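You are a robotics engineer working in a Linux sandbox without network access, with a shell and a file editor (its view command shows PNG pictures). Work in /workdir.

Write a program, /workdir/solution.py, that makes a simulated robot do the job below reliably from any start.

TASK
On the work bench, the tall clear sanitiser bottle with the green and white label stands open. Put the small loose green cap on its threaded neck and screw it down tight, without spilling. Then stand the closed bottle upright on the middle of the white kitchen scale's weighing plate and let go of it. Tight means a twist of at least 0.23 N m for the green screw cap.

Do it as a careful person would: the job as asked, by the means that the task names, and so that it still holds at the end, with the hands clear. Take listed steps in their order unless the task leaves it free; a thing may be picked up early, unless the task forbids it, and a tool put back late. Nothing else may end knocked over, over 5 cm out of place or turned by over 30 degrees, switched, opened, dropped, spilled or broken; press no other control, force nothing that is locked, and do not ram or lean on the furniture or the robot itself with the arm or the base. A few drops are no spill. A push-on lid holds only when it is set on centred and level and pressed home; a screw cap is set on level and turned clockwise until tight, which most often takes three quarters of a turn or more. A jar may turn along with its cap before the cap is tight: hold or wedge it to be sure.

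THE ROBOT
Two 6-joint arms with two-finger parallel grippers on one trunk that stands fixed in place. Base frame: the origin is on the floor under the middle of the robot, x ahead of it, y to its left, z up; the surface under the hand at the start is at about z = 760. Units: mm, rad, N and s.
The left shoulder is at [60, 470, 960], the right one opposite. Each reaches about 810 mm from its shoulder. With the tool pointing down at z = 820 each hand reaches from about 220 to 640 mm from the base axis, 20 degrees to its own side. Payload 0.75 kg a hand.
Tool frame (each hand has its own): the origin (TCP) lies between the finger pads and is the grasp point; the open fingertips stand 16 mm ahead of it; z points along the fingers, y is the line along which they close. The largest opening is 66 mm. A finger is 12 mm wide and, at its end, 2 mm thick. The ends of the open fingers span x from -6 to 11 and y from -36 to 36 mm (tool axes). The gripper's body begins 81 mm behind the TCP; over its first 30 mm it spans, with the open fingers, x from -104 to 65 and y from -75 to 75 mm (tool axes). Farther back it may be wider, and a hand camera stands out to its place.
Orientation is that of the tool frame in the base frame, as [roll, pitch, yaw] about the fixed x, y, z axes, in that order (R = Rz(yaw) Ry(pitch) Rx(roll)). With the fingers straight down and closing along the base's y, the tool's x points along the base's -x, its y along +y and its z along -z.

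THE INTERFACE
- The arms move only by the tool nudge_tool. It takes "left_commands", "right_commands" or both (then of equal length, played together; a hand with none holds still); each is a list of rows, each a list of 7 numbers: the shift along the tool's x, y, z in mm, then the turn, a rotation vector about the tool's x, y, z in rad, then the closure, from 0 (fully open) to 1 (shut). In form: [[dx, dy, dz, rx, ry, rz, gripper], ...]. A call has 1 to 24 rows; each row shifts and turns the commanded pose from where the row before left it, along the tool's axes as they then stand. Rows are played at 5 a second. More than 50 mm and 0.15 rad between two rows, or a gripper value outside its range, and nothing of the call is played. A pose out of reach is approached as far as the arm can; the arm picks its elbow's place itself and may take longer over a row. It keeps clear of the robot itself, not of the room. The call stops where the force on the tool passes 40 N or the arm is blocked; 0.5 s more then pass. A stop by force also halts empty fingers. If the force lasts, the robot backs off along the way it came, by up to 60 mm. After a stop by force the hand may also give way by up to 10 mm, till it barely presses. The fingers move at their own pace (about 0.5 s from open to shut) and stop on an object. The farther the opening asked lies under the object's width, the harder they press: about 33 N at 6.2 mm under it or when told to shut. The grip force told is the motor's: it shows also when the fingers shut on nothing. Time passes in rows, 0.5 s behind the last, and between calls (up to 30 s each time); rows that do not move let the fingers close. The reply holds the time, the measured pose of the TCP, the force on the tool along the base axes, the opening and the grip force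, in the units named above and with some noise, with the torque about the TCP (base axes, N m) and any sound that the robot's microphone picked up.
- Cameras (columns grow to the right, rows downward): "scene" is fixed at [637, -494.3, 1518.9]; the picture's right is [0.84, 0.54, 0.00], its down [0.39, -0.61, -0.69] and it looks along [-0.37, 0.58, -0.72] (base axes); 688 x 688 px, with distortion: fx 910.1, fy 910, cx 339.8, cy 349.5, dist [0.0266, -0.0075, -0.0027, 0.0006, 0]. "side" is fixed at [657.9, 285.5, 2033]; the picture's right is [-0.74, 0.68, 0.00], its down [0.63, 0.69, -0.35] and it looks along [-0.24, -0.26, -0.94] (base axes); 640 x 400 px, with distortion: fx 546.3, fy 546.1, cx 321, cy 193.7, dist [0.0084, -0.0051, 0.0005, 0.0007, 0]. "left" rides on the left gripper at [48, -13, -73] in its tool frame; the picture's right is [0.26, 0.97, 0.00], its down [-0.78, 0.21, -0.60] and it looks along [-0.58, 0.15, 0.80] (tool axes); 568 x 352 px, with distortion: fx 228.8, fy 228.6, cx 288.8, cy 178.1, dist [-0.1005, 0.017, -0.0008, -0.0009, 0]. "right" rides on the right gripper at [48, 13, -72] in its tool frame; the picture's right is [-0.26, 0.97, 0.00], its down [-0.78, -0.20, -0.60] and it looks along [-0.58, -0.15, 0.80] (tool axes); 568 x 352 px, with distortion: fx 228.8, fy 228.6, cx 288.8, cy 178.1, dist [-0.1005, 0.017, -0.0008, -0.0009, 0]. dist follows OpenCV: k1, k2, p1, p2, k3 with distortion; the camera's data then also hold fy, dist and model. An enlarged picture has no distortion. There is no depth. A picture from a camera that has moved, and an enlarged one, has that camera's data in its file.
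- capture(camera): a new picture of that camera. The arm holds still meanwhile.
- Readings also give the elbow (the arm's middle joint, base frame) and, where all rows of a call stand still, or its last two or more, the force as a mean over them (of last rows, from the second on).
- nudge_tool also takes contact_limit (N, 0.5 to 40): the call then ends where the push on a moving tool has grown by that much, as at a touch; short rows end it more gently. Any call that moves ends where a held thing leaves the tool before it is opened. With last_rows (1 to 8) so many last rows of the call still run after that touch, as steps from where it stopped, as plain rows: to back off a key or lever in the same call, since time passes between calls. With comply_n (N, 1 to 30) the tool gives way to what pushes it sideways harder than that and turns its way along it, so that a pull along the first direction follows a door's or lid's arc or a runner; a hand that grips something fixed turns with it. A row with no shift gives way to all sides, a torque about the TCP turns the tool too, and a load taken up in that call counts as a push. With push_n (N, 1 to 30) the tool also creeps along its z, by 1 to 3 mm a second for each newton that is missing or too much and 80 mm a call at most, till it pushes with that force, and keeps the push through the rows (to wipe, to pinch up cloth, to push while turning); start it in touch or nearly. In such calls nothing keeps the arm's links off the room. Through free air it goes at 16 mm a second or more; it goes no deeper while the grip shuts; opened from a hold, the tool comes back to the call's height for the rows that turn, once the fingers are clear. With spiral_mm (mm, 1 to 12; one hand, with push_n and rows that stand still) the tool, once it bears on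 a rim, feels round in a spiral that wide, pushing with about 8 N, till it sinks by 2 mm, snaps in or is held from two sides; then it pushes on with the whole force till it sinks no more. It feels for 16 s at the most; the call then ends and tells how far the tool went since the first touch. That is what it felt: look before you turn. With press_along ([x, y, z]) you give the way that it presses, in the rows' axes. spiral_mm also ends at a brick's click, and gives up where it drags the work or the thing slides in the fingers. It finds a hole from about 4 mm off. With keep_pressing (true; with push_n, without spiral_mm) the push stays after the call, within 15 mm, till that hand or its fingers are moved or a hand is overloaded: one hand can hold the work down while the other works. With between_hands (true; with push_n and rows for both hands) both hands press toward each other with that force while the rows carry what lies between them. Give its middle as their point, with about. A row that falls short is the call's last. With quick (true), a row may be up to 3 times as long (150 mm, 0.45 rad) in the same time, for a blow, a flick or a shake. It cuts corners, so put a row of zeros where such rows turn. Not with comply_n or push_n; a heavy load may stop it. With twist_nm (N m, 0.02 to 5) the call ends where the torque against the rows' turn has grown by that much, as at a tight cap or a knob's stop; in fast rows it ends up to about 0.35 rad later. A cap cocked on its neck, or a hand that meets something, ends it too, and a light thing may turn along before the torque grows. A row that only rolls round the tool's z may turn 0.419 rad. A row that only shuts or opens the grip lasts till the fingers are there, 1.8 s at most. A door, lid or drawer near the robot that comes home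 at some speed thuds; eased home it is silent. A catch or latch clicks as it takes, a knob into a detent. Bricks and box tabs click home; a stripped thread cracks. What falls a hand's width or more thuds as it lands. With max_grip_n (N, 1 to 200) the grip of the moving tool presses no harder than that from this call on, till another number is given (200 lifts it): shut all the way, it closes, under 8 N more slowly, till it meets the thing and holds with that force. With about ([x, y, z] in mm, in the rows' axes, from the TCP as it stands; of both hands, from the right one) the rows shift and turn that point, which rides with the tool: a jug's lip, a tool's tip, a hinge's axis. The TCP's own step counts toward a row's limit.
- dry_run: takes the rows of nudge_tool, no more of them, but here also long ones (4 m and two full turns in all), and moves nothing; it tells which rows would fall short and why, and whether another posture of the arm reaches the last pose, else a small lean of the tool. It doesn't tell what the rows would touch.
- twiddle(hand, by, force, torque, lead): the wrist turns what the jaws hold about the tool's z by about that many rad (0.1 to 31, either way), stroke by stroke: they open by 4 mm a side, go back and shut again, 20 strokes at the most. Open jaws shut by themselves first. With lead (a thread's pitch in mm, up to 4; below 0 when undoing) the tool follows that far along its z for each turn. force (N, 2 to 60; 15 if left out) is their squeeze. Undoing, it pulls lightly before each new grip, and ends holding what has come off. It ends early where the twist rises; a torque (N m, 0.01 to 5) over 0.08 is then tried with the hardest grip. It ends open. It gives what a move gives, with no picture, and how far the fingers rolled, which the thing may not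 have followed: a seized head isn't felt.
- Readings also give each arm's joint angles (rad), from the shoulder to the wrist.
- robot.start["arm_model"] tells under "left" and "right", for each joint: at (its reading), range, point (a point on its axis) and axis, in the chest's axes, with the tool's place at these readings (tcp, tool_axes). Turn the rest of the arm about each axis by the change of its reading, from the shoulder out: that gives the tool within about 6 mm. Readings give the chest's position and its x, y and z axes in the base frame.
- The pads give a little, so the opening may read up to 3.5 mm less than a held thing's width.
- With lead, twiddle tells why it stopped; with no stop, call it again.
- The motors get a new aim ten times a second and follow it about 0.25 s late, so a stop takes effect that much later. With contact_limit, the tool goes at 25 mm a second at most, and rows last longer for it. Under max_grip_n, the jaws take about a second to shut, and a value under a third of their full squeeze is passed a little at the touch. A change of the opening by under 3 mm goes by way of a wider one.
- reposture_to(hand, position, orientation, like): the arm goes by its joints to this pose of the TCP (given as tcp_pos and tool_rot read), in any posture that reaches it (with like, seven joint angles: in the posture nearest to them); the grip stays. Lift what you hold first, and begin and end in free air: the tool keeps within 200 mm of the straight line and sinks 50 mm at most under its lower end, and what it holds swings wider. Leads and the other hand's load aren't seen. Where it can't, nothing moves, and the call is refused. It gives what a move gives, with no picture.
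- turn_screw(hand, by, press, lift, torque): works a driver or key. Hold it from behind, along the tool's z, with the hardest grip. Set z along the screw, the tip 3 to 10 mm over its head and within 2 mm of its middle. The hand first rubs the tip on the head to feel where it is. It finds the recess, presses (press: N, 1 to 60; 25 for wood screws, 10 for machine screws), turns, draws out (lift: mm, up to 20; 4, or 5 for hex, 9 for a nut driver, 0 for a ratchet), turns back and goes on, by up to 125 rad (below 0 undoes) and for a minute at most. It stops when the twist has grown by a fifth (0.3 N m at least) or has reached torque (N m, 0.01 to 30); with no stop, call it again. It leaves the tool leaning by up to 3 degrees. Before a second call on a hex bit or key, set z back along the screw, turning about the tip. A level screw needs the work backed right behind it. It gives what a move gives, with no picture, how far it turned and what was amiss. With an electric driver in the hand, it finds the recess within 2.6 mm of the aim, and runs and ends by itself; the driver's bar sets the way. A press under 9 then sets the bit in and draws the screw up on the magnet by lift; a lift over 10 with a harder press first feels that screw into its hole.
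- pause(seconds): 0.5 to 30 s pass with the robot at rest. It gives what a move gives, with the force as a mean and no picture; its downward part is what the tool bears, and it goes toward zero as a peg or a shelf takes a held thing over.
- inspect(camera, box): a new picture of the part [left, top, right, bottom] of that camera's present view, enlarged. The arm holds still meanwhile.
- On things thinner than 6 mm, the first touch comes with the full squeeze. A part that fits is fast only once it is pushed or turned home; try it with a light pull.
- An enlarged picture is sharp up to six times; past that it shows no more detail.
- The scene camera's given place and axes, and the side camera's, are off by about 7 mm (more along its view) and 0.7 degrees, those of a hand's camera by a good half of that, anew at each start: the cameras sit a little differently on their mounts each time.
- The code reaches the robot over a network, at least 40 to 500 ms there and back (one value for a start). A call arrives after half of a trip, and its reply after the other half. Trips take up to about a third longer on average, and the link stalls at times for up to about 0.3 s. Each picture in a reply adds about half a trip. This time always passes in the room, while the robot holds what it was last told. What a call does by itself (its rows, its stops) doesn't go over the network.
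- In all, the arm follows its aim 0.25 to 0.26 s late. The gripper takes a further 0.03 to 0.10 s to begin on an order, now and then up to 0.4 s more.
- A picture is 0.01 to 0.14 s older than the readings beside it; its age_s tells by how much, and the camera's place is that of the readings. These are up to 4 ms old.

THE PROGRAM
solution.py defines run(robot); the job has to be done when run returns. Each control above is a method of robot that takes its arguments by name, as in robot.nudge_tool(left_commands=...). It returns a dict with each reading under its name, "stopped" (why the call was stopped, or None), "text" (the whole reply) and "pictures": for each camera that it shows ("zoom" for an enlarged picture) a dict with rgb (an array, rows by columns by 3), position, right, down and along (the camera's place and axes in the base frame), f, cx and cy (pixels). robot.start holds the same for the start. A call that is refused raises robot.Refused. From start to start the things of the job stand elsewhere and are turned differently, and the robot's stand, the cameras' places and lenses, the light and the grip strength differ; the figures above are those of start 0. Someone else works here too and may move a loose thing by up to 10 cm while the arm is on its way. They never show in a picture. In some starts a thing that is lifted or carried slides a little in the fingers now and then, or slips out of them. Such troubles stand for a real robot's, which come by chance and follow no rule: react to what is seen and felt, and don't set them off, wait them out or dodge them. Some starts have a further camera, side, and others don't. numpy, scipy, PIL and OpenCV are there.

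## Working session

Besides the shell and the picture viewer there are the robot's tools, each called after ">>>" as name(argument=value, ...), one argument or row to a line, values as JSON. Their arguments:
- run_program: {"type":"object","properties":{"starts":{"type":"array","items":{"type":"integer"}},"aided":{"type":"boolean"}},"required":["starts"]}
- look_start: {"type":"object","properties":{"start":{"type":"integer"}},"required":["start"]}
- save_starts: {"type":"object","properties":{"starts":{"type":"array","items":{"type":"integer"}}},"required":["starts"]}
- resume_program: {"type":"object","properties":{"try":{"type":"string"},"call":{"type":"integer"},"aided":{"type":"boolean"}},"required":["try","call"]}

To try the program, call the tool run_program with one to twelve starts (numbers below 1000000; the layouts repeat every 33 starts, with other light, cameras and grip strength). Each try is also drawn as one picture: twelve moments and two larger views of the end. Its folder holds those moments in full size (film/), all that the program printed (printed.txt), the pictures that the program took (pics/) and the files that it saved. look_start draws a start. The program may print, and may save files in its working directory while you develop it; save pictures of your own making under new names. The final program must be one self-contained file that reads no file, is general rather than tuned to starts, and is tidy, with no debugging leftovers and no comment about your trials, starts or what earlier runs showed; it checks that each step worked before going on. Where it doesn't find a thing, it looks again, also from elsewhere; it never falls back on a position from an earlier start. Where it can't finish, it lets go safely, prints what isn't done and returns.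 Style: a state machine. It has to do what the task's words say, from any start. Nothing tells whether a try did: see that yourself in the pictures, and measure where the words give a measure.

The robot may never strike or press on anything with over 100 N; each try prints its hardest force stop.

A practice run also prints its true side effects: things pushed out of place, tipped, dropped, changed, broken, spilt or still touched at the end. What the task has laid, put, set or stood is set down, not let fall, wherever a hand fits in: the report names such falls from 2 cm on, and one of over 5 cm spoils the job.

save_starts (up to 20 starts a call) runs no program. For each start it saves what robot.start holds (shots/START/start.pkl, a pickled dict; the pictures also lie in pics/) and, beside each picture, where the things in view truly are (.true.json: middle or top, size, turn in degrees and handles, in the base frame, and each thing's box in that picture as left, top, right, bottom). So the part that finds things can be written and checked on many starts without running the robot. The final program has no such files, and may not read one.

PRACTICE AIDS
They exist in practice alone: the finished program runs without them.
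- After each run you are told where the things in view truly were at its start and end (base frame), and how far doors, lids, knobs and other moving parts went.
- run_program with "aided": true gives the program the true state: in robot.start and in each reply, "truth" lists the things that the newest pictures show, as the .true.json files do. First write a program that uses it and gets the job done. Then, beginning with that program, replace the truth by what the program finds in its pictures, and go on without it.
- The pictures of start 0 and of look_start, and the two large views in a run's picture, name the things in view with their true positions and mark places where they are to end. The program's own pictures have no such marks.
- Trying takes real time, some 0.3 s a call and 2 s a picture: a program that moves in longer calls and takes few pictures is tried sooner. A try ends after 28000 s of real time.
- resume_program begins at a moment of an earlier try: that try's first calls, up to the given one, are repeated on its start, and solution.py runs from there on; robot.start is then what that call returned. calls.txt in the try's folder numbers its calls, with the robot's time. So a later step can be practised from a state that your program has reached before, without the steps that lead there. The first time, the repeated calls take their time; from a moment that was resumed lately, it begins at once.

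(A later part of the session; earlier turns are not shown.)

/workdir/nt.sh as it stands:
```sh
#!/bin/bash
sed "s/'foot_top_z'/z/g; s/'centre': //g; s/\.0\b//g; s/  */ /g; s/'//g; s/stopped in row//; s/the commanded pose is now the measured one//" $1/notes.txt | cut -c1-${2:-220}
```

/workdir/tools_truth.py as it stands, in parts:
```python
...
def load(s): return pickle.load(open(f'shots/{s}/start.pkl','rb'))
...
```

```bash
cd /workdir && cat src/a_geom.py src/b_bench.py
```

```text
from collections import Counter

import cv2
import numpy as np
from scipy import ndimage
from scipy.optimize import least_squares
from scipy.spatial import cKDTree
from scipy.spatial.transform import Rotation

BENCH_Z = 760.0
UP = np.array([0.0, 0.0, 1.0])


def rotation(vector):
    return Rotation.from_rotvec(vector).as_matrix()


def rotation_vector(matrix):
    return Rotation.from_matrix(matrix).as_rotvec()


def unit(vector):
    return vector / np.linalg.norm(vector, axis=-1, keepdims=True)


def blur(image, sigma):
    return cv2.GaussianBlur(image, (0, 0), sigma)


def sample(image, pixels):
    """Bilinear look-up of an image at an array of (column, row) pixels; 0 outside."""
    flat = np.nan_to_num(pixels.reshape(-1, 2), nan=-9.0).clip(-9, 9999).astype(np.float32)
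    count = len(flat)
    flat = np.resize(flat, (-(-count // 1024), 1024, 2))
    values = cv2.remap(image, flat, None, cv2.INTER_LINEAR)
    return values.reshape(-1, *image.shape[2:])[:count].reshape(pixels.shape[:-1] + image.shape[2:])


class View:
    """A picture with its lens and the best known pose of its camera."""

    def __init__(self, picture, camera):
        self.camera = camera
        self.rgb = picture["rgb"]
        self.height, self.width = self.rgb.shape[:2]
        self.focal = np.array([picture["f"], picture.get("fy", picture["f"])], float)
        self.centre = np.array([picture["cx"], picture["cy"]], float)
        self.dist = np.array(picture.get("dist", np.zeros(5)), float)
        axes = np.array([picture["right"], picture["down"], picture["along"]], float).T
        self.told = (Rotation.from_matrix(axes).as_matrix(), np.array(picture["position"], float))
        self.pose = self.told
        self.cache = {}

    def project(self, points, pose=None):
        axes, place = pose or self.pose
        local = (points - place) @ axes
        depth = np.where(local[..., 2] > 5.0, local[..., 2], np.nan)
        x, y = local[..., 0] / depth, local[..., 1] / depth
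        k1, k2, p1, p2, k3 = self.dist
        r2 = x * x + y * y
        gain = 1 + r2 * (k1 + r2 * (k2 + r2 * k3))
        u = x * gain + 2 * p1 * x * y + p2 * (r2 + 2 * x * x)
        v = y * gain + p1 * (r2 + 2 * y * y) + 2 * p2 * x * y
        return np.stack([u, v], -1) * self.focal + self.centre

    def local_rays(self, pixels):
        lens = np.array([[self.focal[0], 0, self.centre[0]], [0, self.focal[1], self.centre[1]], [0, 0, 1]])
        stop = (cv2.TERM_CRITERIA_COUNT, 20, 0)
        flat = cv2.undistortPointsIter(np.array(pixels, float).reshape(-1, 1, 2), lens, self.dist, None, None, stop)
        return np.c_[flat.reshape(-1, 2), np.ones(len(flat))]

    def inside(self, pixels, margin=1.0):
        with np.errstate(invalid="ignore"):
            return np.all((pixels >= margin) & (pixels <= np.array([self.width, self.height]) - 1 - margin), -1)

    def logs(self):
        """Channels: log brightness, warmth (red over blue) and greenness (green over red)."""
        if "logs" not in self.cache:
            red, green, blue = np.moveaxis(np.log(self.rgb.astype(np.float32) + 8.0), -1, 0)
            light = np.log(self.rgb.astype(np.float32).mean(2) + 8.0)
            self.cache["logs"] = np.dstack([light, red - blue, green - red])
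        return self.cache["logs"]


def on_level(rays, pose, z=BENCH_Z):
    """Where rays given in a camera's axes meet the level plane at height z."""
    axes, place = pose
    ways = rays @ axes.T
    return place + ways * ((z - place[2]) / np.minimum(ways[..., 2:], -1e-3))


def moved(pose, change, pivot):
    """The pose turned about the pivot by change[:3] and shifted by change[3:]."""
    turn = rotation(change[:3])
    return turn @ pose[0], pivot + turn @ (pose[1] - pivot) + change[3:]


# ---------------------------------------------------------------- true camera poses from the wood grain

CELL = 1.25
GRID_X = np.arange(190.0, 790.0, CELL)
GRID_Y = np.arange(-520.0, 480.0, CELL)
GRID = np.dstack([*np.meshgrid(GRID_X, GRID_Y, indexing="ij"), np.full((len(GRID_X), len(GRID_Y)), BENCH_Z)])
COARSE_GRID = GRID[::4, ::4]
PATCH = 16
FIXED_CAMERA_ERROR = np.r_[np.radians([0.5] * 3), [6.0] * 3]
HAND_ERROR = np.r_[np.radians([2.5] * 3), [6.0] * 3]


def wood_colour(view):
    """Median brightness, warmth and greenness of the wood in this picture."""
    if "wood colour" not in view.cache:
        logs = blur(view.logs(), 1.0)[::3, ::3].reshape(-1, 3)
        warm = logs[(logs[:, 1] > 0.55) & (logs[:, 0] > 3.8)]
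        view.cache["wood colour"] = np.median(warm, 0) if len(warm) > 50 else np.array([4.6, 0.8, -0.26])
    return view.cache["wood colour"]


def wood_mask(view):
    if "wood" not in view.cache:
        light, warmth, _ = np.moveaxis(blur(view.logs(), 1.0) - wood_colour(view), -1, 0)
        wood = ((warmth > -0.33) & (light > -1.05)).astype(np.uint8)
        wood = cv2.morphologyEx(wood, cv2.MORPH_CLOSE, np.ones((3, 3), np.uint8))
        view.cache["wood"] = cv2.erode(wood, np.ones((5, 5), np.uint8), borderValue=0).astype(np.float32)
    return view.cache["wood"]


def grain(view):
    """The wood grain seen from straight above, contrast-normalised, and how well each cell is seen."""
    pixels = np.nan_to_num(view.project(COARSE_GRID), nan=-1e4).astype(np.float32)
    sharp = np.linalg.norm(np.gradient(pixels, axis=0), axis=-1) / (4 * CELL)
    coarse = np.float32([[0.25, 0, 0], [0, 0.25, 0]])
    flags = cv2.INTER_LINEAR | cv2.WARP_INVERSE_MAP
    pixels, sharp = (cv2.warpAffine(a, coarse, GRID.shape[1::-1], flags=flags, borderValue=(-1e4, -1e4))
                     for a in (pixels, sharp))
    seen = (cv2.remap(wood_mask(view), pixels, None, cv2.INTER_LINEAR) > 0.99) & (sharp > 0.3) & (sharp < 20)
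    seen = seen.astype(np.float32)
    light = view.logs()[..., 0]
    if seen.any() and np.median(sharp[seen > 0]) > 1.4:
        light = blur(light, 0.45 * float(np.median(sharp[seen > 0])))
    light = cv2.remap(light, pixels, None, cv2.INTER_CUBIC) * seen
    detail = seen * (blur(light, 1.0) / (blur(seen, 1.0) + 1e-6) - blur(light, 3.5) / (blur(seen, 3.5) + 1e-6))
    contrast = np.sqrt(blur(detail * detail, 7.0) / (blur(seen, 7.0) + 1e-6) + 0.006 ** 2)
    return np.clip(detail / contrast, -2.5, 2.5), seen * np.clip(sharp, 0, 1.2) ** 2


def patch_cells(weight, stride):
    cover = cv2.blur((weight > 0).astype(np.float32), (2 * PATCH, 2 * PATCH))
    cells = np.argwhere(cover[PATCH:-PATCH:stride, PATCH:-PATCH:stride] > 0.55)
    return cells * stride + PATCH


def match_surfaces(first, second, cells, reach):
    """Correlation of each patch of the first grain with the second, for all shifts up to reach."""
    wide = np.pad(second, reach)
    surfaces = []
    for i, j in cells:
        patch = first[i - PATCH:i + PATCH, j - PATCH:j + PATCH]
        area = wide[i - PATCH:i + PATCH + 2 * reach, j - PATCH:j + PATCH + 2 * reach]
        surfaces.append(cv2.matchTemplate(area, patch, cv2.TM_CCORR) / (np.sum(patch * patch) + 1e-6))
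    return np.array(surfaces)


def grain_shifts(first, second):
    """Small shifts between two nearly aligned grains: points, their partners and a whitening matrix each."""
    (a, seen_a), (b, seen_b) = first, second
    both = cv2.erode(((seen_a > 0) & (seen_b > 0)).astype(np.float32), np.ones((3, 3), np.uint8))
    i, j = patch_cells(both, PATCH).T

    def mean(image):
        return cv2.blur(image * both, (2 * PATCH, 2 * PATCH))[i, j]

    gx, gy = np.gradient((a + b) / 2, CELL)
    ax, ay = np.gradient(a, CELL)
    bx, by = np.gradient(b, CELL)
    alike = mean(a * b) / np.sqrt(mean(a * a) * mean(b * b) + 1e-9)
    cross = mean(ax * by + ay * bx) / 2
    shared = np.array([[mean(ax * bx), cross], [cross, mean(ay * by)]]).transpose(2, 0, 1)
    strength, ways = np.linalg.eigh(shared)
    pull = np.einsum("nij,ni->nj", ways, np.c_[mean(gx * (a - b)), mean(gy * (a - b))])
    shift = np.einsum("nij,nj->ni", ways, np.clip(pull / np.maximum(strength, 0.004), -3, 3))
    whiten = np.sqrt(20 * strength.clip(0) / (1.1 - alike)[:, None])[..., None] * ways.transpose(0, 2, 1)
    good = alike > 0.45
    points = GRID[i, j][good]
    return points, points + np.c_[shift, np.zeros(len(shift))][good], whiten[good]


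class Bench:
    """A map of the bench's wood grain, against which every picture's true camera pose is found."""

    def __init__(self, view):
        self.views = [view]
        self.random = np.random.default_rng(0)
        self.bare = np.zeros(COARSE_GRID.shape[:2], bool)
        self.redraw()

    def mark_bare(self, view):
        self.bare |= sample(wood_mask(view), view.project(COARSE_GRID)) > 0.5

    def taken(self):
        """Points of the coarse grid where no picture has shown bare wood: things, or the air beside the bench."""
        taken = ~self.bare
        taken[0], taken[-1] = True, True
        return COARSE_GRID[ndimage.binary_opening(taken, np.ones((3, 3)), border_value=1)]

    def redraw(self):
        self.grains = [grain(view) for view in self.views]
        weight = sum(seen for _, seen in self.grains)
        self.map = (sum(detail * seen for detail, seen in self.grains) / (weight + 1e-6), weight)

    def search(self, view, pivot, spread, reach):
        """Move the view's pose to where most patches of its grain agree with the map."""
        detail, seen = grain(view)
        cells = patch_cells(seen * cv2.dilate(self.map[1], np.ones((15, 15), np.uint8)), PATCH)
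        if len(cells) < 8:
            return
        cells = cells[np.argsort(-cv2.blur(seen, (PATCH, PATCH))[tuple(cells.T)])[:220]]
        surfaces = match_surfaces(detail, self.map[0], cells, reach)
        peaks = np.c_[np.unravel_index(surfaces.reshape(len(cells), -1).argmax(1), surfaces.shape[1:])] - reach
        surfaces = ndimage.maximum_filter(surfaces, (1, 3, 5)).clip(0) ** 2
        points = GRID[tuple(cells.T)]
        rays = (points - view.pose[1]) @ view.pose[0]
        slopes = np.stack([on_level(rays, moved(view.pose, step, pivot)) - points
                           for step in np.diag(spread) * 0.01], -1)[:, :2] / (0.01 * CELL)
        noise = np.array([1.5, 4.0])

        def solve(chosen):
            rows = (slopes[chosen] / noise[:, None]).reshape(len(chosen), -1, 6)
            aims = (peaks[chosen] / noise).reshape(len(chosen), -1, 1)
            columns = rows.transpose(0, 2, 1)
            return np.linalg.solve(columns @ rows + np.eye(6), columns @ aims)[..., 0]

        guesses = solve(self.random.integers(len(cells), size=(3000, 3)))
        at = np.rint(np.einsum("nij,hj->hni", slopes, guesses)).astype(int) + reach
        within = np.all((at >= 0) & (at <= 2 * reach), -1)
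        at = at.clip(0, 2 * reach)
        support = (surfaces[np.arange(len(cells)), at[..., 0], at[..., 1]] * within).sum(1)
        best = guesses[np.argmax(support - 0.05 * (guesses ** 2).sum(1))]
        for _ in range(3):
            agree = np.flatnonzero(np.linalg.norm((slopes @ best - peaks) / noise, axis=1) < 2.0)
            if len(agree) < 4:
                return
            best = solve(agree[None])[0]
        view.pose = moved(view.pose, best * spread, pivot)

    def refine(self, view, pivot, spread):
        """Polish the view's pose; returns the number of patches that agree with the map."""
        start, change, count = view.pose, np.zeros(6), 0
        for _ in range(4):
            points, partners, whiten = grain_shifts(grain(view), self.map)
            if len(points) < 8:
                return 0
            rays = (points - view.pose[1]) @ view.pose[0]

            def misfit(trial):
                gaps = (on_level(rays, moved(start, trial * spread, pivot)) - partners)[:, :2]
                return np.r_[np.einsum("nij,nj->ni", whiten, gaps).ravel(), trial]

            fit = least_squares(misfit, change, loss="cauchy", f_scale=1.5)
            step, change = np.abs(fit.x - change).max(), fit.x
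            view.pose = moved(start, change * spread, pivot)
            count = int(np.sum(np.linalg.norm(fit.fun[:-6].reshape(-1, 2), axis=1) < 3))
            if step < 0.03:
                break
        return count

    def locate(self, view, pivot, spread):
        """Find the view's true pose, starting from its present one; returns whether that worked."""
        start = view.pose
        for reaches, share in (((12, 6), 0.8), ((48, 16, 8), 0.5)):
            view.pose = start
            for reach in reaches:
                self.search(view, pivot, spread, reach)
            view.support = self.refine(view, pivot, spread)
            view.overlap = len(patch_cells(grain(view)[1] * self.map[1], PATCH))
            if view.support >= max(15, share * view.overlap):
                return True
        view.pose = start
        return False

    def adjust(self, views):
        """Add located views to the map and fit the poses of all its views to one another."""
        self.views += views
        for _ in range(2):
            self.redraw()
            links = []
            for m, first in enumerate(self.views):
                for n, second in enumerate(self.views[:m]):
                    points, partners, whiten = grain_shifts(self.grains[m], self.grains[n])
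                    if len(points) >= 8:
                        links.append((m, n, (points - first.pose[1]) @ first.pose[0],
                                      (partners - second.pose[1]) @ second.pose[0], whiten))
            height = self.views[0].pose[1][2] - BENCH_Z

            def poses(changes):
                return [moved(view.told, change * view.spread, view.pivot)
                        for view, change in zip(self.views, changes.reshape(-1, 6))]

            def misfit(changes):
                trial = poses(changes)
                size = height / (trial[0][1][2] - BENCH_Z)
                gaps = [np.einsum("nij,nj->ni", whiten, (on_level(a, trial[m]) - on_level(b, trial[n]))[:, :2])
                        for m, n, a, b, whiten in links]
                gaps = 0.5 * size * np.concatenate([np.zeros((0, 2)), *gaps]).ravel()
                return np.r_[np.sign(gaps) * np.sqrt(np.log1p(gaps * gaps)), changes]

            start = []
            for view in self.views:
                turn = view.pose[0] @ view.told[0].T
                shift = view.pose[1] - view.pivot - turn @ (view.told[1] - view.pivot)
                start.append(np.r_[rotation_vector(turn), shift] / view.spread)
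            for view, pose in zip(self.views, poses(least_squares(misfit, np.ravel(start), max_nfev=15).x)):
                view.pose = pose
        self.redraw()
```

```bash
cd /workdir && cat src/c_things.py; cat n2.sh; ls runs | tail -15
```

```text
# ---------------------------------------------------------------- finding things by their outlines

BOTTLE_PROFILE = [(32.0, 0.0), (33.6, 4.0), (34.3, 60.0), (34.2, 112.0), (33.8, 126.0), (32.1, 138.0),
                  (28.4, 144.0), (23.5, 150.0), (19.7, 155.0), (12.5, 160.0)]
BOTTLE_RADIUS = 34.3
NECK_RADIUS, NECK_FOOT, NECK_TOP = 12.8, 167.0, 176.3
LABEL_BANDS = [(40.2, 46.2), (101.9, 109.5)]
CAP_RADIUS, CAP_HEIGHT, CAP_SEAT = 15.0, 16.0, 162.2
SCALE_HALF, SCALE_CORNER, SCALE_HEIGHT = np.array([85.0, 110.0]), 20.0, 18.0
SCALE_BUTTON = np.array([-55.0, 86.0, SCALE_HEIGHT + 2])
SCALE_PLATE = np.array([0.0, -18.0, SCALE_HEIGHT])
FINGER_OUTLINE = [((13.8, 37.4, -4.0), (8.1, 34.5, 16.0), 14), ((8.1, 33.0, 16.0), (-1.85, 33.0, 16.0), 7),
                  ((-1.85, 33.0, 16.0), (-8.6, 33.0, -24.0), 18)]

LESS_WARM = np.array([0.0, -1 / 0.12, 0.0])
GREENER = np.array([0.0, 0.0, 1 / 0.2])
CAP_GREEN = np.array([0.0, -1 / 1.2, 1 / 0.45])
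DARKER = np.array([-1 / 0.6, 0.0, 0.0])
WHITER = np.array([1 / 1.5, -1 / 0.6, 0.0])


def ring(radius, z, count=72):
    angles = np.linspace(0, 2 * np.pi, count, endpoint=False)
    return np.c_[radius * np.cos(angles), radius * np.sin(angles), np.full(count, z)]


def placed(points, pose):
    return points @ pose[0].T + pose[1]


def compose(outer, inner):
    return outer[0] @ inner[0], placed(inner[1], outer)


def inverse(pose):
    return pose[0].T, -pose[1] @ pose[0]


def standing(place, yaw=0.0):
    return rotation(yaw * UP), np.array(place, float)


def curve_normals(view, points, ahead):
    """Image normals of a curve, on the right of its run from points to ahead."""
    run = view.project(ahead) - view.project(points)
    return unit(np.c_[run[:, 1], -run[:, 0]] + 1e-9)


def silhouette(view, solid, pose, spacing):
    """Points on the outline of a convex solid, in its own frame, and their outward image normals."""
    local = (placed(solid, pose) - view.pose[1]) @ view.pose[0]
    if local[:, 2].min() < 8:
        return np.zeros((0, 3)), np.zeros((0, 2))
    hull = cv2.convexHull((1000 * local[:, :2] / local[:, 2:]).astype(np.float32), returnPoints=False)[:, 0]
    hull = np.r_[hull, hull[0]]
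    flat = local[hull, :2] / local[hull, 2:] * local[:, 2].mean()
    length = np.r_[0, np.cumsum(np.linalg.norm(np.diff(flat, axis=0), axis=1))]
    at = np.arange(0.3, length[-1] - 0.3, spacing)
    points, behind, ahead = (np.column_stack([np.interp(at + d, length, c) for c in solid[hull].T])
                             for d in (0, -0.3, 0.3))
    return points, curve_normals(view, placed(behind, pose), placed(ahead, pose))


BODY_SOLID = np.vstack([ring(r, z) for r, z in BOTTLE_PROFILE])
NECK_SOLID = np.vstack([ring(NECK_RADIUS, NECK_FOOT), ring(NECK_RADIUS, NECK_TOP)])
CAP_SOLID = np.vstack([ring(CAP_RADIUS, 0.0), ring(CAP_RADIUS, CAP_HEIGHT - 1), ring(CAP_RADIUS - 1, CAP_HEIGHT)])
SCALE_SOLID = np.vstack([corner + np.c_[np.sign(corner[:, :2] + 1e-6) * (SCALE_HALF - SCALE_CORNER), np.zeros(72)]
                         for corner in (ring(SCALE_CORNER, SCALE_HEIGHT - 5), ring(SCALE_CORNER, SCALE_HEIGHT - 0.5))])


def body_edges(view, pose):
    """Edges to expect: points in the thing's frame, image normals, and the colour step inward across them."""
    edges = [(*silhouette(view, BODY_SOLID, pose, 4.0), LESS_WARM)]
    eye = (view.pose[1] - pose[1]) @ pose[0]
    for number, band in enumerate(LABEL_BANDS):
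        for z, outward in zip(band, (-1, 1)):
            points = ring(BOTTLE_RADIUS, z, 48)
            facing = np.sum(unit(points * [1, 1, 0]) * unit(eye - points), 1)
            points = points[(facing > 0.12) | ((facing < -0.15) & (number == 1))]
            here = placed(points, pose)
            normals = curve_normals(view, here, placed(points @ rotation(0.01 * UP).T, pose))
            away = view.project(here + outward * pose[0][:, 2]) - view.project(here)
            edges.append((points, normals * np.sign(np.sum(normals * away, 1))[:, None], GREENER))
    return edges


def open_bottle_edges(view, pose):
    return [*body_edges(view, pose), (*silhouette(view, NECK_SOLID, pose, 3.0), LESS_WARM)]


def closed_bottle_edges(view, pose):
    """Only the cap: the clear body hardly shows against the white scale."""
    return [(*silhouette(view, CAP_SOLID + CAP_SEAT * UP, pose, 1.5), CAP_GREEN)]


def cap_edges(view, pose):
    return [(*silhouette(view, CAP_SOLID, pose, 1.5), CAP_GREEN)]


def scale_edges(view, pose):
    return [(*silhouette(view, SCALE_SOLID, pose, 6.0), WHITER)]


def finger_edges(view, pose):
    """The outline of the open fingers' ends, in the tool's frame."""
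    edges = []
    for side in (-1, 1):
        for start, end, count in FINGER_OUTLINE:
            start, end = np.array([start, end]) * [1, side, 1]
            points = np.linspace(start, end, count + 2)[1:-1]
            normals = curve_normals(view, placed(points, pose), placed(points - 0.01 * side * (end - start), pose))
            edges.append((points, normals, DARKER))
    return edges


def pixels_per_mm(view, point):
    return view.focal[0] / max((point - view.pose[1]) @ view.pose[0][:, 2], 30.0)


def edge_image(view, colour, sigma):
    sigma = 2 ** (round(2 * np.log2(max(sigma, 0.7))) / 2)
    key = (tuple(colour), sigma)
    if key not in view.cache:
        view.cache[key] = blur(view.logs() @ colour.astype(np.float32), sigma)
    return view.cache[key]


def edge_scores(views, model, pose, shifts, width):
    """For each shift of the thing, the share of its expected edges that the views show."""
    total, count = np.zeros(len(shifts)), np.zeros(len(shifts))
    for view in views:
        step = max(1.0, width * pixels_per_mm(view, pose[1] + 60 * UP))
        for points, normals, colour in model(view, pose):
            if len(points):
                image = edge_image(view, colour, 0.6 * step)
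                pixels = view.project(placed(points, pose) + shifts[:, None])
                jump = sample(image, pixels - step * normals) - sample(image, pixels + step * normals)
                seen = view.inside(pixels, step + 1)
                total += np.sum(np.clip(jump, -0.5, 1.0) * seen, 1)
                count += np.sum(0.3 + 0.7 * seen, 1)
    return total / (count + 1e-6)


def square(half, step):
    line = np.arange(-half, half + 1e-6, step)
    return np.array([(x, y, 0.0) for x in line for y in line])


def fit_edges(views, model, pose, spread, reaches=(4.0, 2.0, 1.2)):
    """Fit the thing's pose to the nearest edges; returns it with the share of edges that were found."""
    start, change, share = pose, np.zeros(6), 0.0
    for reach in reaches:
        marks = []
        for view in views:
            for points, normals, colour in model(view, pose):
                if not len(points):
                    continue
                density = pixels_per_mm(view, placed(points, pose).mean(0))
                step = max(1.0, 0.35 * density)
                span = max(reach * density, 1.5)
                offsets = np.linspace(-span, span, 33)
                pixels = view.project(placed(points, pose))
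                line = pixels[:, None] + offsets[:, None] * normals[:, None]
                image = edge_image(view, colour, 0.7 * step)
                jump = sample(image, line - step * normals[:, None]) - sample(image, line + step * normals[:, None])
                best = np.argmax(jump * (1 - 0.25 * (offsets / span) ** 2), 1)
                strength = jump[np.arange(len(best)), best]
                seen = view.inside(pixels, span + step + 1)
                found = seen & (best > 0) & (best < len(offsets) - 1) & (strength > 0.35)
                aims = pixels + offsets[best, None] * normals
                weights = np.minimum(strength, 1.5) / np.hypot(0.5, 0.3 * density)
                marks.append((view, points[found], normals[found], aims[found], weights[found], seen.sum()))
        if sum(len(mark[1]) for mark in marks) < 8:
            return pose, 0.0

        def misfit(trial):
            trial_pose = moved(start, trial * spread, start[1])
            gaps = [weights * np.sum((view.project(placed(points, trial_pose)) - aims) * normals, 1)
                    for view, points, normals, aims, weights, _ in marks]
            return np.nan_to_num(np.concatenate([*gaps, trial]), nan=9.0)

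        fit = least_squares(misfit, change, loss="cauchy", f_scale=max(1.0, 0.7 * reach), max_nfev=20)
        change = fit.x
        pose = moved(start, change * spread, start[1])
        share = np.sum(np.abs(fit.fun[:-6]) < 2.0) / max(sum(mark[5] for mark in marks), 40)
    return pose, share


UPRIGHT = np.r_[0.0, 0.0, 0.0, 10.0, 10.0, 0.0]
LEANING = np.r_[0.03, 0.03, 0.0, 5.0, 5.0, 0.0]


def clarities(views, model, pose, width=1.2):
    return np.array([edge_scores([view], model, pose, np.zeros((1, 3)), width)[0] for view in views])


def measure(views, model, pose, spread):
    """Fit a thing's pose to the views that show it; returns the pose and how clearly it shows at best."""
    fitted, _ = fit_edges(views, model, pose, spread)
    scores = clarities(views, model, fitted)
    showing = [view for view, score in zip(views, scores) if score > 0.45 * scores.max()]
    if 0 < len(showing) < len(views):
        fitted, _ = fit_edges(showing, model, pose, spread)
        scores = clarities(showing, model, fitted)
    return fitted, scores.max()


def find_loose(views, model, pose, half, lean):
    """Pose of a thing that may have shifted any way by up to half, and how clearly it shows."""
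    shifts = np.vstack([square(half, half / 4) + z * UP for z in np.linspace(-half, half, 9)])
    scores = sum(edge_scores([view], model, pose, shifts, half / 5).clip(0) ** 3 for view in views)
    return measure(views, model, (pose[0], pose[1] + shifts[scores.argmax()]), np.r_[lean, lean, 0, 4, 4, 4])


def find_near(views, model, place, half):
    """Where an upright round thing stands within half a square's side of a place, and how clearly it shows."""
    tiles = square(60.0 * np.ceil(max(half - 30, 0) / 60), 60.0)
    shifts = square(min(half, 30.0), 3.0)
    scores = np.array([[edge_scores([view], model, standing(place + tile), shifts, 2.5) for view in views]
                       for tile in tiles])
    support = np.sum(scores.clip(0) ** 3, 1)
    tile, shift = np.unravel_index(support.argmax(), support.shape)
    pose, clarity = measure(views, model, standing(place + tiles[tile] + shifts[shift]), UPRIGHT)
    return pose[1], clarity


def find_scale(views):
    """Pose of the scale, with its display end toward its own +y, and how well its outline shows."""
    cells = COARSE_GRID + SCALE_HEIGHT * UP
    evidence = np.zeros(cells.shape[:2], np.float32)
    for view in views:
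        light, warmth, green = np.moveaxis(blur(view.logs(), 1.0) - wood_colour(view), -1, 0)
        white = (warmth < -0.55) & (light > -0.1) & (np.abs(green - 0.27) < 0.15)
        evidence += sample(white.astype(np.float32) - wood_mask(view), view.project(cells))
    around = square(160.0, 4 * CELL)[:, :2]
    best = (-np.inf,)
    for yaw in np.radians(np.arange(-90, 90, 4)):
        beyond = np.max(np.abs(around @ rotation(yaw * UP)[:2, :2]) - SCALE_HALF, 1)
        kernel = np.select([beyond < 0, beyond < 15], [1.0, -1.0]).astype(np.float32)
        scores = cv2.filter2D(evidence, -1, kernel.reshape(65, 65), borderType=cv2.BORDER_CONSTANT)
        best = max(best, (scores.max(), yaw, scores.argmax()))
    pose = standing(cells.reshape(-1, 3)[best[2]] - SCALE_HEIGHT * UP, best[1])
    pose, share = fit_edges(views, scale_edges, pose, np.r_[0, 0, 0.1, 10, 10, 0], (10.0, 5.0, 2.5))
    darkness = []
    for side in (1, -1):
        spot = placed(SCALE_BUTTON * [side, side, 1], pose)
        contrast = 0.0
        for view in views:
            inner, outer = (view.project(spot + ring(radius, 0.0, 16)) for radius in (6.5, 16.0))
            if view.inside(outer).all():
                light = view.logs()[..., 0]
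                contrast += max(np.percentile(sample(light, outer), 30) - np.median(sample(light, inner)), 0.0)
        darkness.append(contrast)
    if darkness[1] > darkness[0]:
        pose = (pose[0] @ rotation(np.pi * UP), pose[1])
    return pose, share, abs(darkness[0] - darkness[1])
#!/bin/bash
./nt.sh $1 ${2:-190} | grep -v " look \| left \[\| right \[" 
010_start0
011_start0
011_start7
012_start0
012_start7
013_start40
013_start41
013_start43
013_start45
013_start49
013_start53
013_start56
013_start57
013_start60
013_start63
```

```bash
cd /workdir && ./n2.sh runs/013_start40 170 | grep -v "   down"; ls runs/013_start40
```

```text
[0 0s] == get_ready | T [[404, -118, 848], 92, 0, [760, 936]] [[480, -140, 768], 180, 0, [760, 776]]
[2 7s] == survey | T [[404, -118, 848], 92, 0, [760, 936]] [[480, -140, 768], 180, 0, [760, 776]]
[6 10s] scale [520.8 156.9 778. ] [ 0. 0. -0.1] 0.71 3.9
[6 10s] bottle [ 405.1 -122.2 760. ] 0.73 210
[6 10s] cap [ 480.5 -145.4 760. ] 0.91
[6 10s] == reach_bottle | T [[404, -118, 848], 92, 0, [760, 936]] [[480, -140, 768], 180, 0, [760, 776]]
[10 17s] bottle [ 404.9 -121.7 760. ] 0.78 18
[13 21s] bottle [ 404.9 -121.6 760. ] 0.61 18
[16 23s] bottle [ 404.9 -121.4 760. ] 0.59 18
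[16 23s] == shift_bottle | T [[404, -118, 848], 92, 0, [760, 936]] [[480, -140, 768], 180, 0, [760, 776]]
[16 23s] spot [340. -90. 760.]
[17 26s] gripped 23.8 25
[24 34s] STOP nudge_tool  1 (left hand): the held thing left the tool; 
[24 34s] !!!!  1 (left hand): the held thing left the tool; 
[24 34s] == start_over | T [[348, -94, 848], 87, 0, [760, 936]] [[480, -140, 768], 180, 0, [760, 776]]
[28 40s] == survey | T [[348, -94, 848], 87, 0, [760, 936]] [[480, -140, 768], 180, 0, [760, 776]]
[33 46s] scale [520.7 157.1 778. ] [ 0. 0. -0.1] 0.69 2.3
[33 46s] bottle [348.7 -98.1 760. ] 0.63 210
[33 46s] cap [ 480.7 -144.9 760. ] 0.92
[33 46s] == reach_bottle | T [[348, -94, 848], 87, 0, [760, 936]] [[480, -140, 768], 180, 0, [760, 776]]
[37 53s] bottle [348.7 -97.9 760. ] 0.74 18
[40 56s] bottle [348.8 -97.9 760. ] 0.65 18
[46 62s] bottle [348.8 -97.8 760. ] 0.56 18
[46 62s] == shift_bottle | T [[348, -94, 848], 87, 0, [760, 936]] [[480, -140, 768], 180, 0, [760, 776]]
[46 62s] spot [348.8 -97.8 760. ]
[46 62s] == hold_bottle | T [[348, -94, 848], 87, 0, [760, 936]] [[480, -140, 768], 180, 0, [760, 776]]
[53 69s] hold 61.9 [347.1 -96.2 899.9] [348.3 -98.8 760. ] [-0.4 -0.4 0. ] 0.51 | T [[347, -95, 848], 86, 1, [760, 937]] [[480, -140, 768], 180, 0, [760, 776]]
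[53 69s] == pick_cap | T [[347, -95, 848], 86, 1, [760, 937]] [[480, -140, 768], 180, 0, [760, 776]]
[53 69s] yaw 1.35 22.43 [ 23 11 0 4 10 12 14 6 2 15 17 10 -14 -22 -13 -3 -12]
[56 74s] cap [ 480.8 -143.6 760. ] 0.95
[59 77s] cap [ 481.1 -144. 760. ] 1
[62 80s] cap [ 480.9 -143.7 760. ] 1
[65 82s] cap [ 480.9 -143.7 760. ] 1
[70 86s] held cap [ 1.5 -0.9 19.6] [ 479.3 -145. 776.4] [0. 0. 0.] 0.83 28.6 | T [[346, -95, 849], 86, 1, [761, 938]] [[478, -141, 786], -180, 1, [777, 794]]
[70 86s] == set_cap_on | T [[346, -95, 849], 86, 1, [761, 938]] [[478, -141, 786], -180, 1, [777, 794]]
[75 94s] held cap [ 1. -0.2 21.4] [346.7 -94. 977.5] [0. 0. 0.] 0.85 28.3 | T [[345, -95, 850], 86, 1, [761, 938]] [[344, -90, 988], 106, 3, [979, 996]]
[77 94s] neck [345.6 -98.1 936.3] [-0.8 -0.2 0. ] 0.51 | T [[345, -95, 850], 86, 1, [761, 938]] [[344, -90, 988], 106, 3, [979, 996]]
[80 100s] down [ 2. -1.3 22.3]
[81 101s] down [ 0.6 0.4 20.7]
[82 102s] down [-0.2 0.6 19. ]
[83 103s] down [-1.2 -0.6 16. ]
[84 104s] down [-1.6 0.1 11.3]
[85 105s] down [0.7 1. 9.2]
[86 106s] down [0.7 0.3 8.4]
[87 107s] down [0.7 0.1 8.5]
[91 108s] held cap [ 0.6 -0.3 21.8] [346.2 -99.2 934.6] [0. 0. 0.] 0.69 28.3 | T [[345, -93, 849], 87, 1, [760, 937]] [[343, -95, 945], 105, 2, [936, 953]]
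[91 108s] sunk to 174.58
[92 114s] STOP nudge_tool  10 (right hand): it sank and bears again, or is held from two sides; 
[92 114s] spiral [1.2, 1, -10.3]
[95 114s] held cap [ 0.6 -0. 20.8] [348.4 -97.1 924.2] [0. 0. 0.] 0.66 28.3 | T [[345, -93, 848], 87, 1, [760, 937]] [[346, -93, 934], 106, 1, [926, 942]]
[95 114s] sunk to 164.24
[95 114s] == screw_cap | T [[345, -93, 848], 87, 1, [760, 937]] [[346, -93, 934], 106, 1, [926, 942]]
[100 120s] cap on neck [347.1 -96.2 925.5] [ 3.4 -0.4 -0. ] 0.87 [ 1.5 2.1 165.5] | T [[345, -93, 848], 87, 1, [760, 937]] [[346, -93, 934], 106, 1, [926, 942]]
[103 124s] regrip 29 [ 1. 1.6 20.2]
[104 126s] turn 16 0.08 -0.02 [-13.6, -14.8, -0.4] 29 61.4
[105 126s] turn 32 0.01 -0.09 [-5.6, -5, 1.3] 29.3 61.4
[106 127s] turn 48 0.07 -0.03 [-4.8, -5.3, 2.3] 29.3 61.4
[107 128s] turn 64 0.05 -0.02 [2.6, 3.5, 6.6] 29.3 61.4
[108 130s] turn 80 0.06 -0 [0.8, 1.4, 4.8] 29 61.4
[109 131s] turn 96 0.1 0.04 [5.9, 8.2, 6.6] 29 61.4
[110 132s] turn 110 0.06 -0.01 [3.8, 5.6, 4.4] 29 61.4
[111 133s] turn 126 0.09 0.03 [6.9, 9.8, 9.2] 29 61.4
[112 134s] turn 141 0.13 0.07 [3.1, 6.3, 4.4] 29 61.4
[113 135s] turn 154 0.1 0.03 [10.3, 13.9, 10.2] 29 61.4
[118 139s] cap on neck [347.7 -95.6 923.8] [ 3.3 -0.6 -0. ] 0.85 [ 2.1 2.7 163.9] | T [[345, -93, 848], 87, 1, [760, 937]] [[346, -93, 932], -49, 1, [924, 940]]
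[122 145s] regrip 29 [ 1.8 2.3 21.5]
[123 146s] turn 168 0.05 -0.03 [1, -2.6, 3.9] 29 61.2
[124 147s] turn 184 0.06 -0.01 [0.4, -2.4, 4.9] 29 61.2
[125 148s] turn 200 0.05 -0.01 [-6.4, -12.1, 0.1] 29 61.2
[126 149s] turn 216 0.11 0.05 [7, 4, 9.5] 29 61.2
[127 150s] turn 230 0.12 0.05 [6.4, 4.8, 9.5] 29 61.2
[128 151s] turn 243 0.07 0 [4.8, 1.8, 8.2] 29 61.2
[129 152s] turn 259 0.11 0.04 [5, 3.6, 8.2] 29 61.2
[130 153s] turn 273 0.09 0.02 [5.6, 3.5, 9.4] 29 61.2
[131 154s] turn 288 0.1 0.02 [9.4, 6.9, 9.9] 29 61.2
[132 154s] turn 303 0.11 0.03 [9.5, 8.7, 11.1] 29 61.2
[137 159s] cap on neck [348.3 -94.7 922.2] [ 3.1 -0.2 -0. ] 0.83 [ 2.7 3.6 162.3] | T [[346, -92, 848], 87, 1, [760, 937]] [[347, -92, 931], 160, 1, [922, 939]]
[138 162s] regrip 29 [ 0. 0.5 20. ]
[139 164s] turn 318 0.02 -0.06 [-1.4, -1.1, 0.7] 29 61.2
[140 164s] turn 334 0.09 0.01 [2.6, 3, 0.9] 29 61.2
[142 167s] turn 349 0.35 0.27 [7.2, 7.1, 3.3] 29 61.2
[144 169s] turn 353 0.47 0.39 [3.6, 2.5, 2] 29 61.2
[146 171s] turn 356 0.45 0.37 [1.6, 0.6, 0.3] 29 61.2
[146 171s] == check_cap | T [[345, -93, 848], 87, 1, [760, 937]] [[346, -92, 930], 110, 1, [922, 938]]
[154 178s] cap on neck [346.4 -95.9 921.5] [ 1.9 -0.6 0. ] 0.74 [ -0.1 0.2 161.5] | T [[345, -93, 848], 87, 1, [760, 937]] [[346, -93, 930], 110, 1, [922, 938]]
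[155 182s] == reach_bottle | T [[344, -94, 848], 87, 0, [760, 936]] [[344, -94, 930], 110, 0, [922, 938]]
[160 185s] bottle [345.4 -96.6 760. ] 0.67 18
[160 185s] == carry_bottle | T [[344, -94, 848], 87, 0, [760, 936]] [[344, -94, 930], 110, 0, [922, 938]]
[161 185s] scale again [520.5 156.9 778. ] [ 0. 0. -0.1] 1
[162 188s] gripped 28.6 24.9
[164 191s] STOP nudge_tool  1 (left hand): the held thing left the tool; 
[164 191s] !!!!  1 (left hand): the held thing left the tool; 
[164 191s] == start_over | T [[349, -94, 848], 88, 0, [760, 936]] [[349, -94, 930], 111, 0, [922, 938]]
[168 197s] == survey | T [[349, -94, 848], 88, 0, [760, 936]] [[349, -94, 930], 111, 0, [922, 938]]
[173 200s] scale [520.7 156.9 778. ] [ 0. 0. -0.1] 0.84 0.78
[173 200s] bottle [350.2 -97.7 760. ] 0.63 210
[173 200s] == reach_bottle | T [[349, -94, 848], 88, 0, [760, 936]] [[349, -94, 930], 111, 0, [922, 938]]
[177 206s] bottle [350.4 -96.6 760. ] 0.78 18
[181 209s] bottle [350.6 -96.7 760. ] 0.86 18
[187 215s] bottle [350.8 -96.6 760. ] 0.64 18
[188 218s] == carry_bottle | T [[349, -94, 848], 88, 0, [760, 936]] [[349, -94, 930], 111, 0, [922, 938]]
[189 218s] scale again [520.5 156.9 778. ] [ 0. 0. -0.1] 1
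[190 219s] gripped 28.6 25.3
[193 222s] held bottle [ 350.7 -100.3 790.9] 0.44 was [351.9 -95.6 793.6] 28.6 | T [[350, -94, 881], 87, 0, [793, 970]] [[350, -94, 963], 110, 0, [955, 971]]
[196 228s] held bottle [522.9 156.1 791.9] 0.42 was [522.6 155.7 792.5] 28.3 | T [[523, 164, 883], 88, 0, [794, 971]] [[523, 163, 964], 111, 0, [956, 972]]
[198 228s] scale again [520.3 157. 778. ] [0. 0. 0.1] 0.52
[200 233s] down [-0.2 0.5 -1.6]
[201 234s] down [-0.2 0.5 -2.6]
[202 235s] down [ 0.6 0.2 -2.7]
[204 237s] open [ 0.6 -0.1 -4.6]
[204 237s] == check_place | T [[520, 164, 866], 88, 0, [778, 954]] [[520, 164, 948], 111, 0, [940, 956]]
[207 240s] scale again [520.6 156.7 778. ] [ 0. 0. -0.] 0.87
[210 240s] bottle [520.7 160.7 778. ] 0.91 18
[210 240s] off 3.92
calls.txt
film
film.png
keep.pkl
notes.txt
pics
printed.txt
rec.pkl
solution.py
```

```bash
cd /workdir && sed -n 15,28p runs/013_start40/calls.txt | cut -c1-260; sed -n 160,168p runs/013_start40/calls.txt | cut -c1-260; cat runs/013_start40/printed.txt; python3 - <<'E'
import pickle
d=pickle.load(open('runs/013_start40/rec.pkl','rb'))
for k in list(range(16,25))+list(range(160,166)):
    n,kw,r=d['calls'][k]
    if isinstance(r,dict) and n=='nudge_tool':
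        rows=kw.get('left_commands') or kw.get('right_commands')
        print(k+1,n,len(rows),[round(x,2) for x in rows[0]],r['t'],r['left_tcp_pos'],r['left_gripper_width'],r['left_gripper_force'],r['stopped'], [t['centre'] for t in r.get('truth',[]) if 'bottle' in t['name']], r.get('sound'))
    else: print(k+1,n)
print(d['calls'][23][2]['text'][:1500])
E
```

```text
15 23.7 s capture
16 24.4 s inspect
17 25.9 s nudge_tool
18 27.0 s nudge_tool
19 28.2 s nudge_tool
20 29.4 s nudge_tool
21 30.4 s nudge_tool
22 30.6 s capture
23 32.7 s nudge_tool
24 33.9 s nudge_tool
25 34.9 s nudge_tool
26 36.2 s nudge_tool
27 38.2 s nudge_tool
28 39.9 s nudge_tool
160 186.3 s inspect
161 186.8 s capture
162 188.1 s nudge_tool
163 189.8 s nudge_tool
164 191.0 s nudge_tool
165 192.0 s nudge_tool
166 193.4 s nudge_tool
167 195.3 s nudge_tool
168 196.9 s nudge_tool
shift_bottle: stopped in row 1 (left hand): the held thing left the tool; the commanded pose is now the measured one
carry_bottle: stopped in row 1 (left hand): the held thing left the tool; the commanded pose is now the measured one
Done: the closed bottle stands 4 mm from the middle of the weighing plate.
17 nudge_tool 1 [0.0, 0.0, 0.0, 0.0, 0.0, 0.0, 1.0] 25.9 [406.9, -114.2, 927.9] 23.8 25.0 None [[405.0, -118.0, 848.0], [620.0, -80.0, 805.0], [620.0, -165.0, 805.0], [620.0, -250.0, 805.0]] None
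18 nudge_tool 2 [25.29, -5.03, -5.09, 0.01, 0.03, 0.02, 1.0] 27.0 [406.2, -113.8, 927.9] 23.8 24.7 None [[404.0, -118.0, 848.0], [620.0, -80.0, 805.0], [620.0, -165.0, 805.0], [620.0, -250.0, 805.0]] None
19 nudge_tool 2 [5.86, -0.92, -0.95, 0.0, 0.01, 0.0, 1.0] 28.2 [408.0, -113.3, 931.8] 23.8 25.0 None [[406.0, -117.0, 852.0], [620.0, -80.0, 805.0], [620.0, -165.0, 805.0], [620.0, -250.0, 805.0]] None
20 nudge_tool 2 [1.36, 2.6, -0.46, -0.0, 0.0, 0.0, 1.0] 29.4 [409.6, -113.6, 943.8] 23.8 25.3 None [[409.0, -119.0, 864.0], [620.0, -80.0, 805.0], [620.0, -165.0, 805.0], [620.0, -250.0, 805.0]] None
21 nudge_tool 1 [-20.19, 5.35, 2.74, -0.01, -0.02, -0.02, 1.0] 30.4 [406.9, -113.9, 942.2] 23.8 25.3 None [[406.0, -119.0, 863.0], [620.0, -80.0, 805.0], [620.0, -165.0, 805.0], [620.0, -250.0, 805.0]] None
22 capture
23 nudge_tool 5 [19.32, 10.85, -9.92, 0.0, 0.02, 0.02, 1.0] 32.7 [341.6, -85.3, 954.5] 24.2 0.0 None [[348.0, -94.0, 848.0], [620.0, -80.0, 805.0], [620.0, -165.0, 805.0], [620.0, -250.0, 805.0]] None
24 nudge_tool 1 [-33.92, 1.86, 2.24, 0.0, -0.06, -0.03, 1.0] 33.9 [340.6, -84.0, 950.5] 0.0 18.1 stopped in row 1 (left hand): the held thing left the tool; the commanded pose is now the measured one [[348.0, -94.0, 848.0], [620.0, -80.0, 805.0], [620.0, -165.0, 805.0], [620.0, -250.0, 805.0]] None
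25 nudge_tool 1 [0.0, 0.0, 0.0, 0.0, 0.0, 0.0, 0.0] 34.9 [340.6, -84.0, 950.6] 0.0 18.5 None [[348.0, -94.0, 848.0], [620.0, -80.0, 805.0], [620.0, -165.0, 805.0], [620.0, -250.0, 805.0]] None
161 capture
162 nudge_tool 1 [0.0, 0.0, 0.0, 0.0, 0.0, 0.0, 1.0] 188.1 [347.3, -88.5, 929.3] 28.6 24.9 None [[344.0, -94.0, 848.0], [620.0, -80.0, 805.0], [620.0, -165.0, 805.0], [620.0, -250.0, 805.0]] None
163 nudge_tool 5 [10.79, -2.82, 1.2, 0.0, 0.0, 0.01, 1.0] 189.8 [349.1, -90.6, 961.8] 29.5 0.0 None [[355.0, -92.0, 850.0], [620.0, -80.0, 805.0], [620.0, -165.0, 805.0], [620.0, -250.0, 805.0]] None
164 nudge_tool 1 [-2.12, 4.02, -3.5, -0.01, -0.0, -0.01, 1.0] 191.0 [348.6, -90.6, 970.8] 0.0 19.5 stopped in row 1 (left hand): the held thing left the tool; the commanded pose is now the measured one [[349.0, -94.0, 848.0], [620.0, -80.0, 805.0], [620.0, -165.0, 805.0], [620.0, -250.0, 805.0]] None
165 nudge_tool 1 [0.0, 0.0, 0.0, 0.0, 0.0, 0.0, 0.0] 192.0 [348.7, -90.6, 970.9] 0.0 19.7 None [[349.0, -94.0, 848.0], [620.0, -80.0, 805.0], [620.0, -165.0, 805.0], [620.0, -250.0, 805.0]] None
166 nudge_tool 1 [0.0, 0.0, 0.0, 0.0, 0.0, 0.0, 0.0] 193.4 [348.5, -90.7, 970.8] 65.8 0.0 None [[349.0, -94.0, 848.0], [620.0, -80.0, 805.0], [620.0, -165.0, 805.0], [620.0, -250.0, 805.0]] None
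t: 33.9
left_tcp_pos: [340.6, -84.0, 950.5]
left_tool_rot: [-2.606, -1.401, -2.018]
left_wrist_force: [-0.4, -1.4, 0.0]
left_wrist_torque: [0.32, 0.04, 0.24]
left_gripper_width: 0.0
left_gripper_force: 18.1
left_joint angles: [0.939, 0.59, 0.0, 1.696, 2.297, 0.744, 0.518]
left_elbow: [188.0, 295.0, 1175.9]
right_tcp_pos: [328.4, -298.5, 1064.9]
right_tool_rot: [3.115, -0.033, -3.14]
right_wrist_force: [1.5, 0.9, 2.2]
right_wrist_torque: [-0.13, -0.01, -0.06]
right_gripper_width: 66.0
right_gripper_force: 0.1
right_joint angles: [0.545, -0.126, 0.0, 1.698, 0.038, 1.583, 0.543]
right_elbow: [78.0, -459.1, 1265.1]
left joints allow a turn about the tool's z of: [3.491, -2.443]
chest position: [0.1, -0.2, 960.0]
chest axes: [[1.0, 0.0, 0.0], [0.0, 1.0, 0.0], [0.0, 0.0, 1.0]]
stopped in row 1 (left hand): the held thing left the tool; the commanded pose is now the measured one
```

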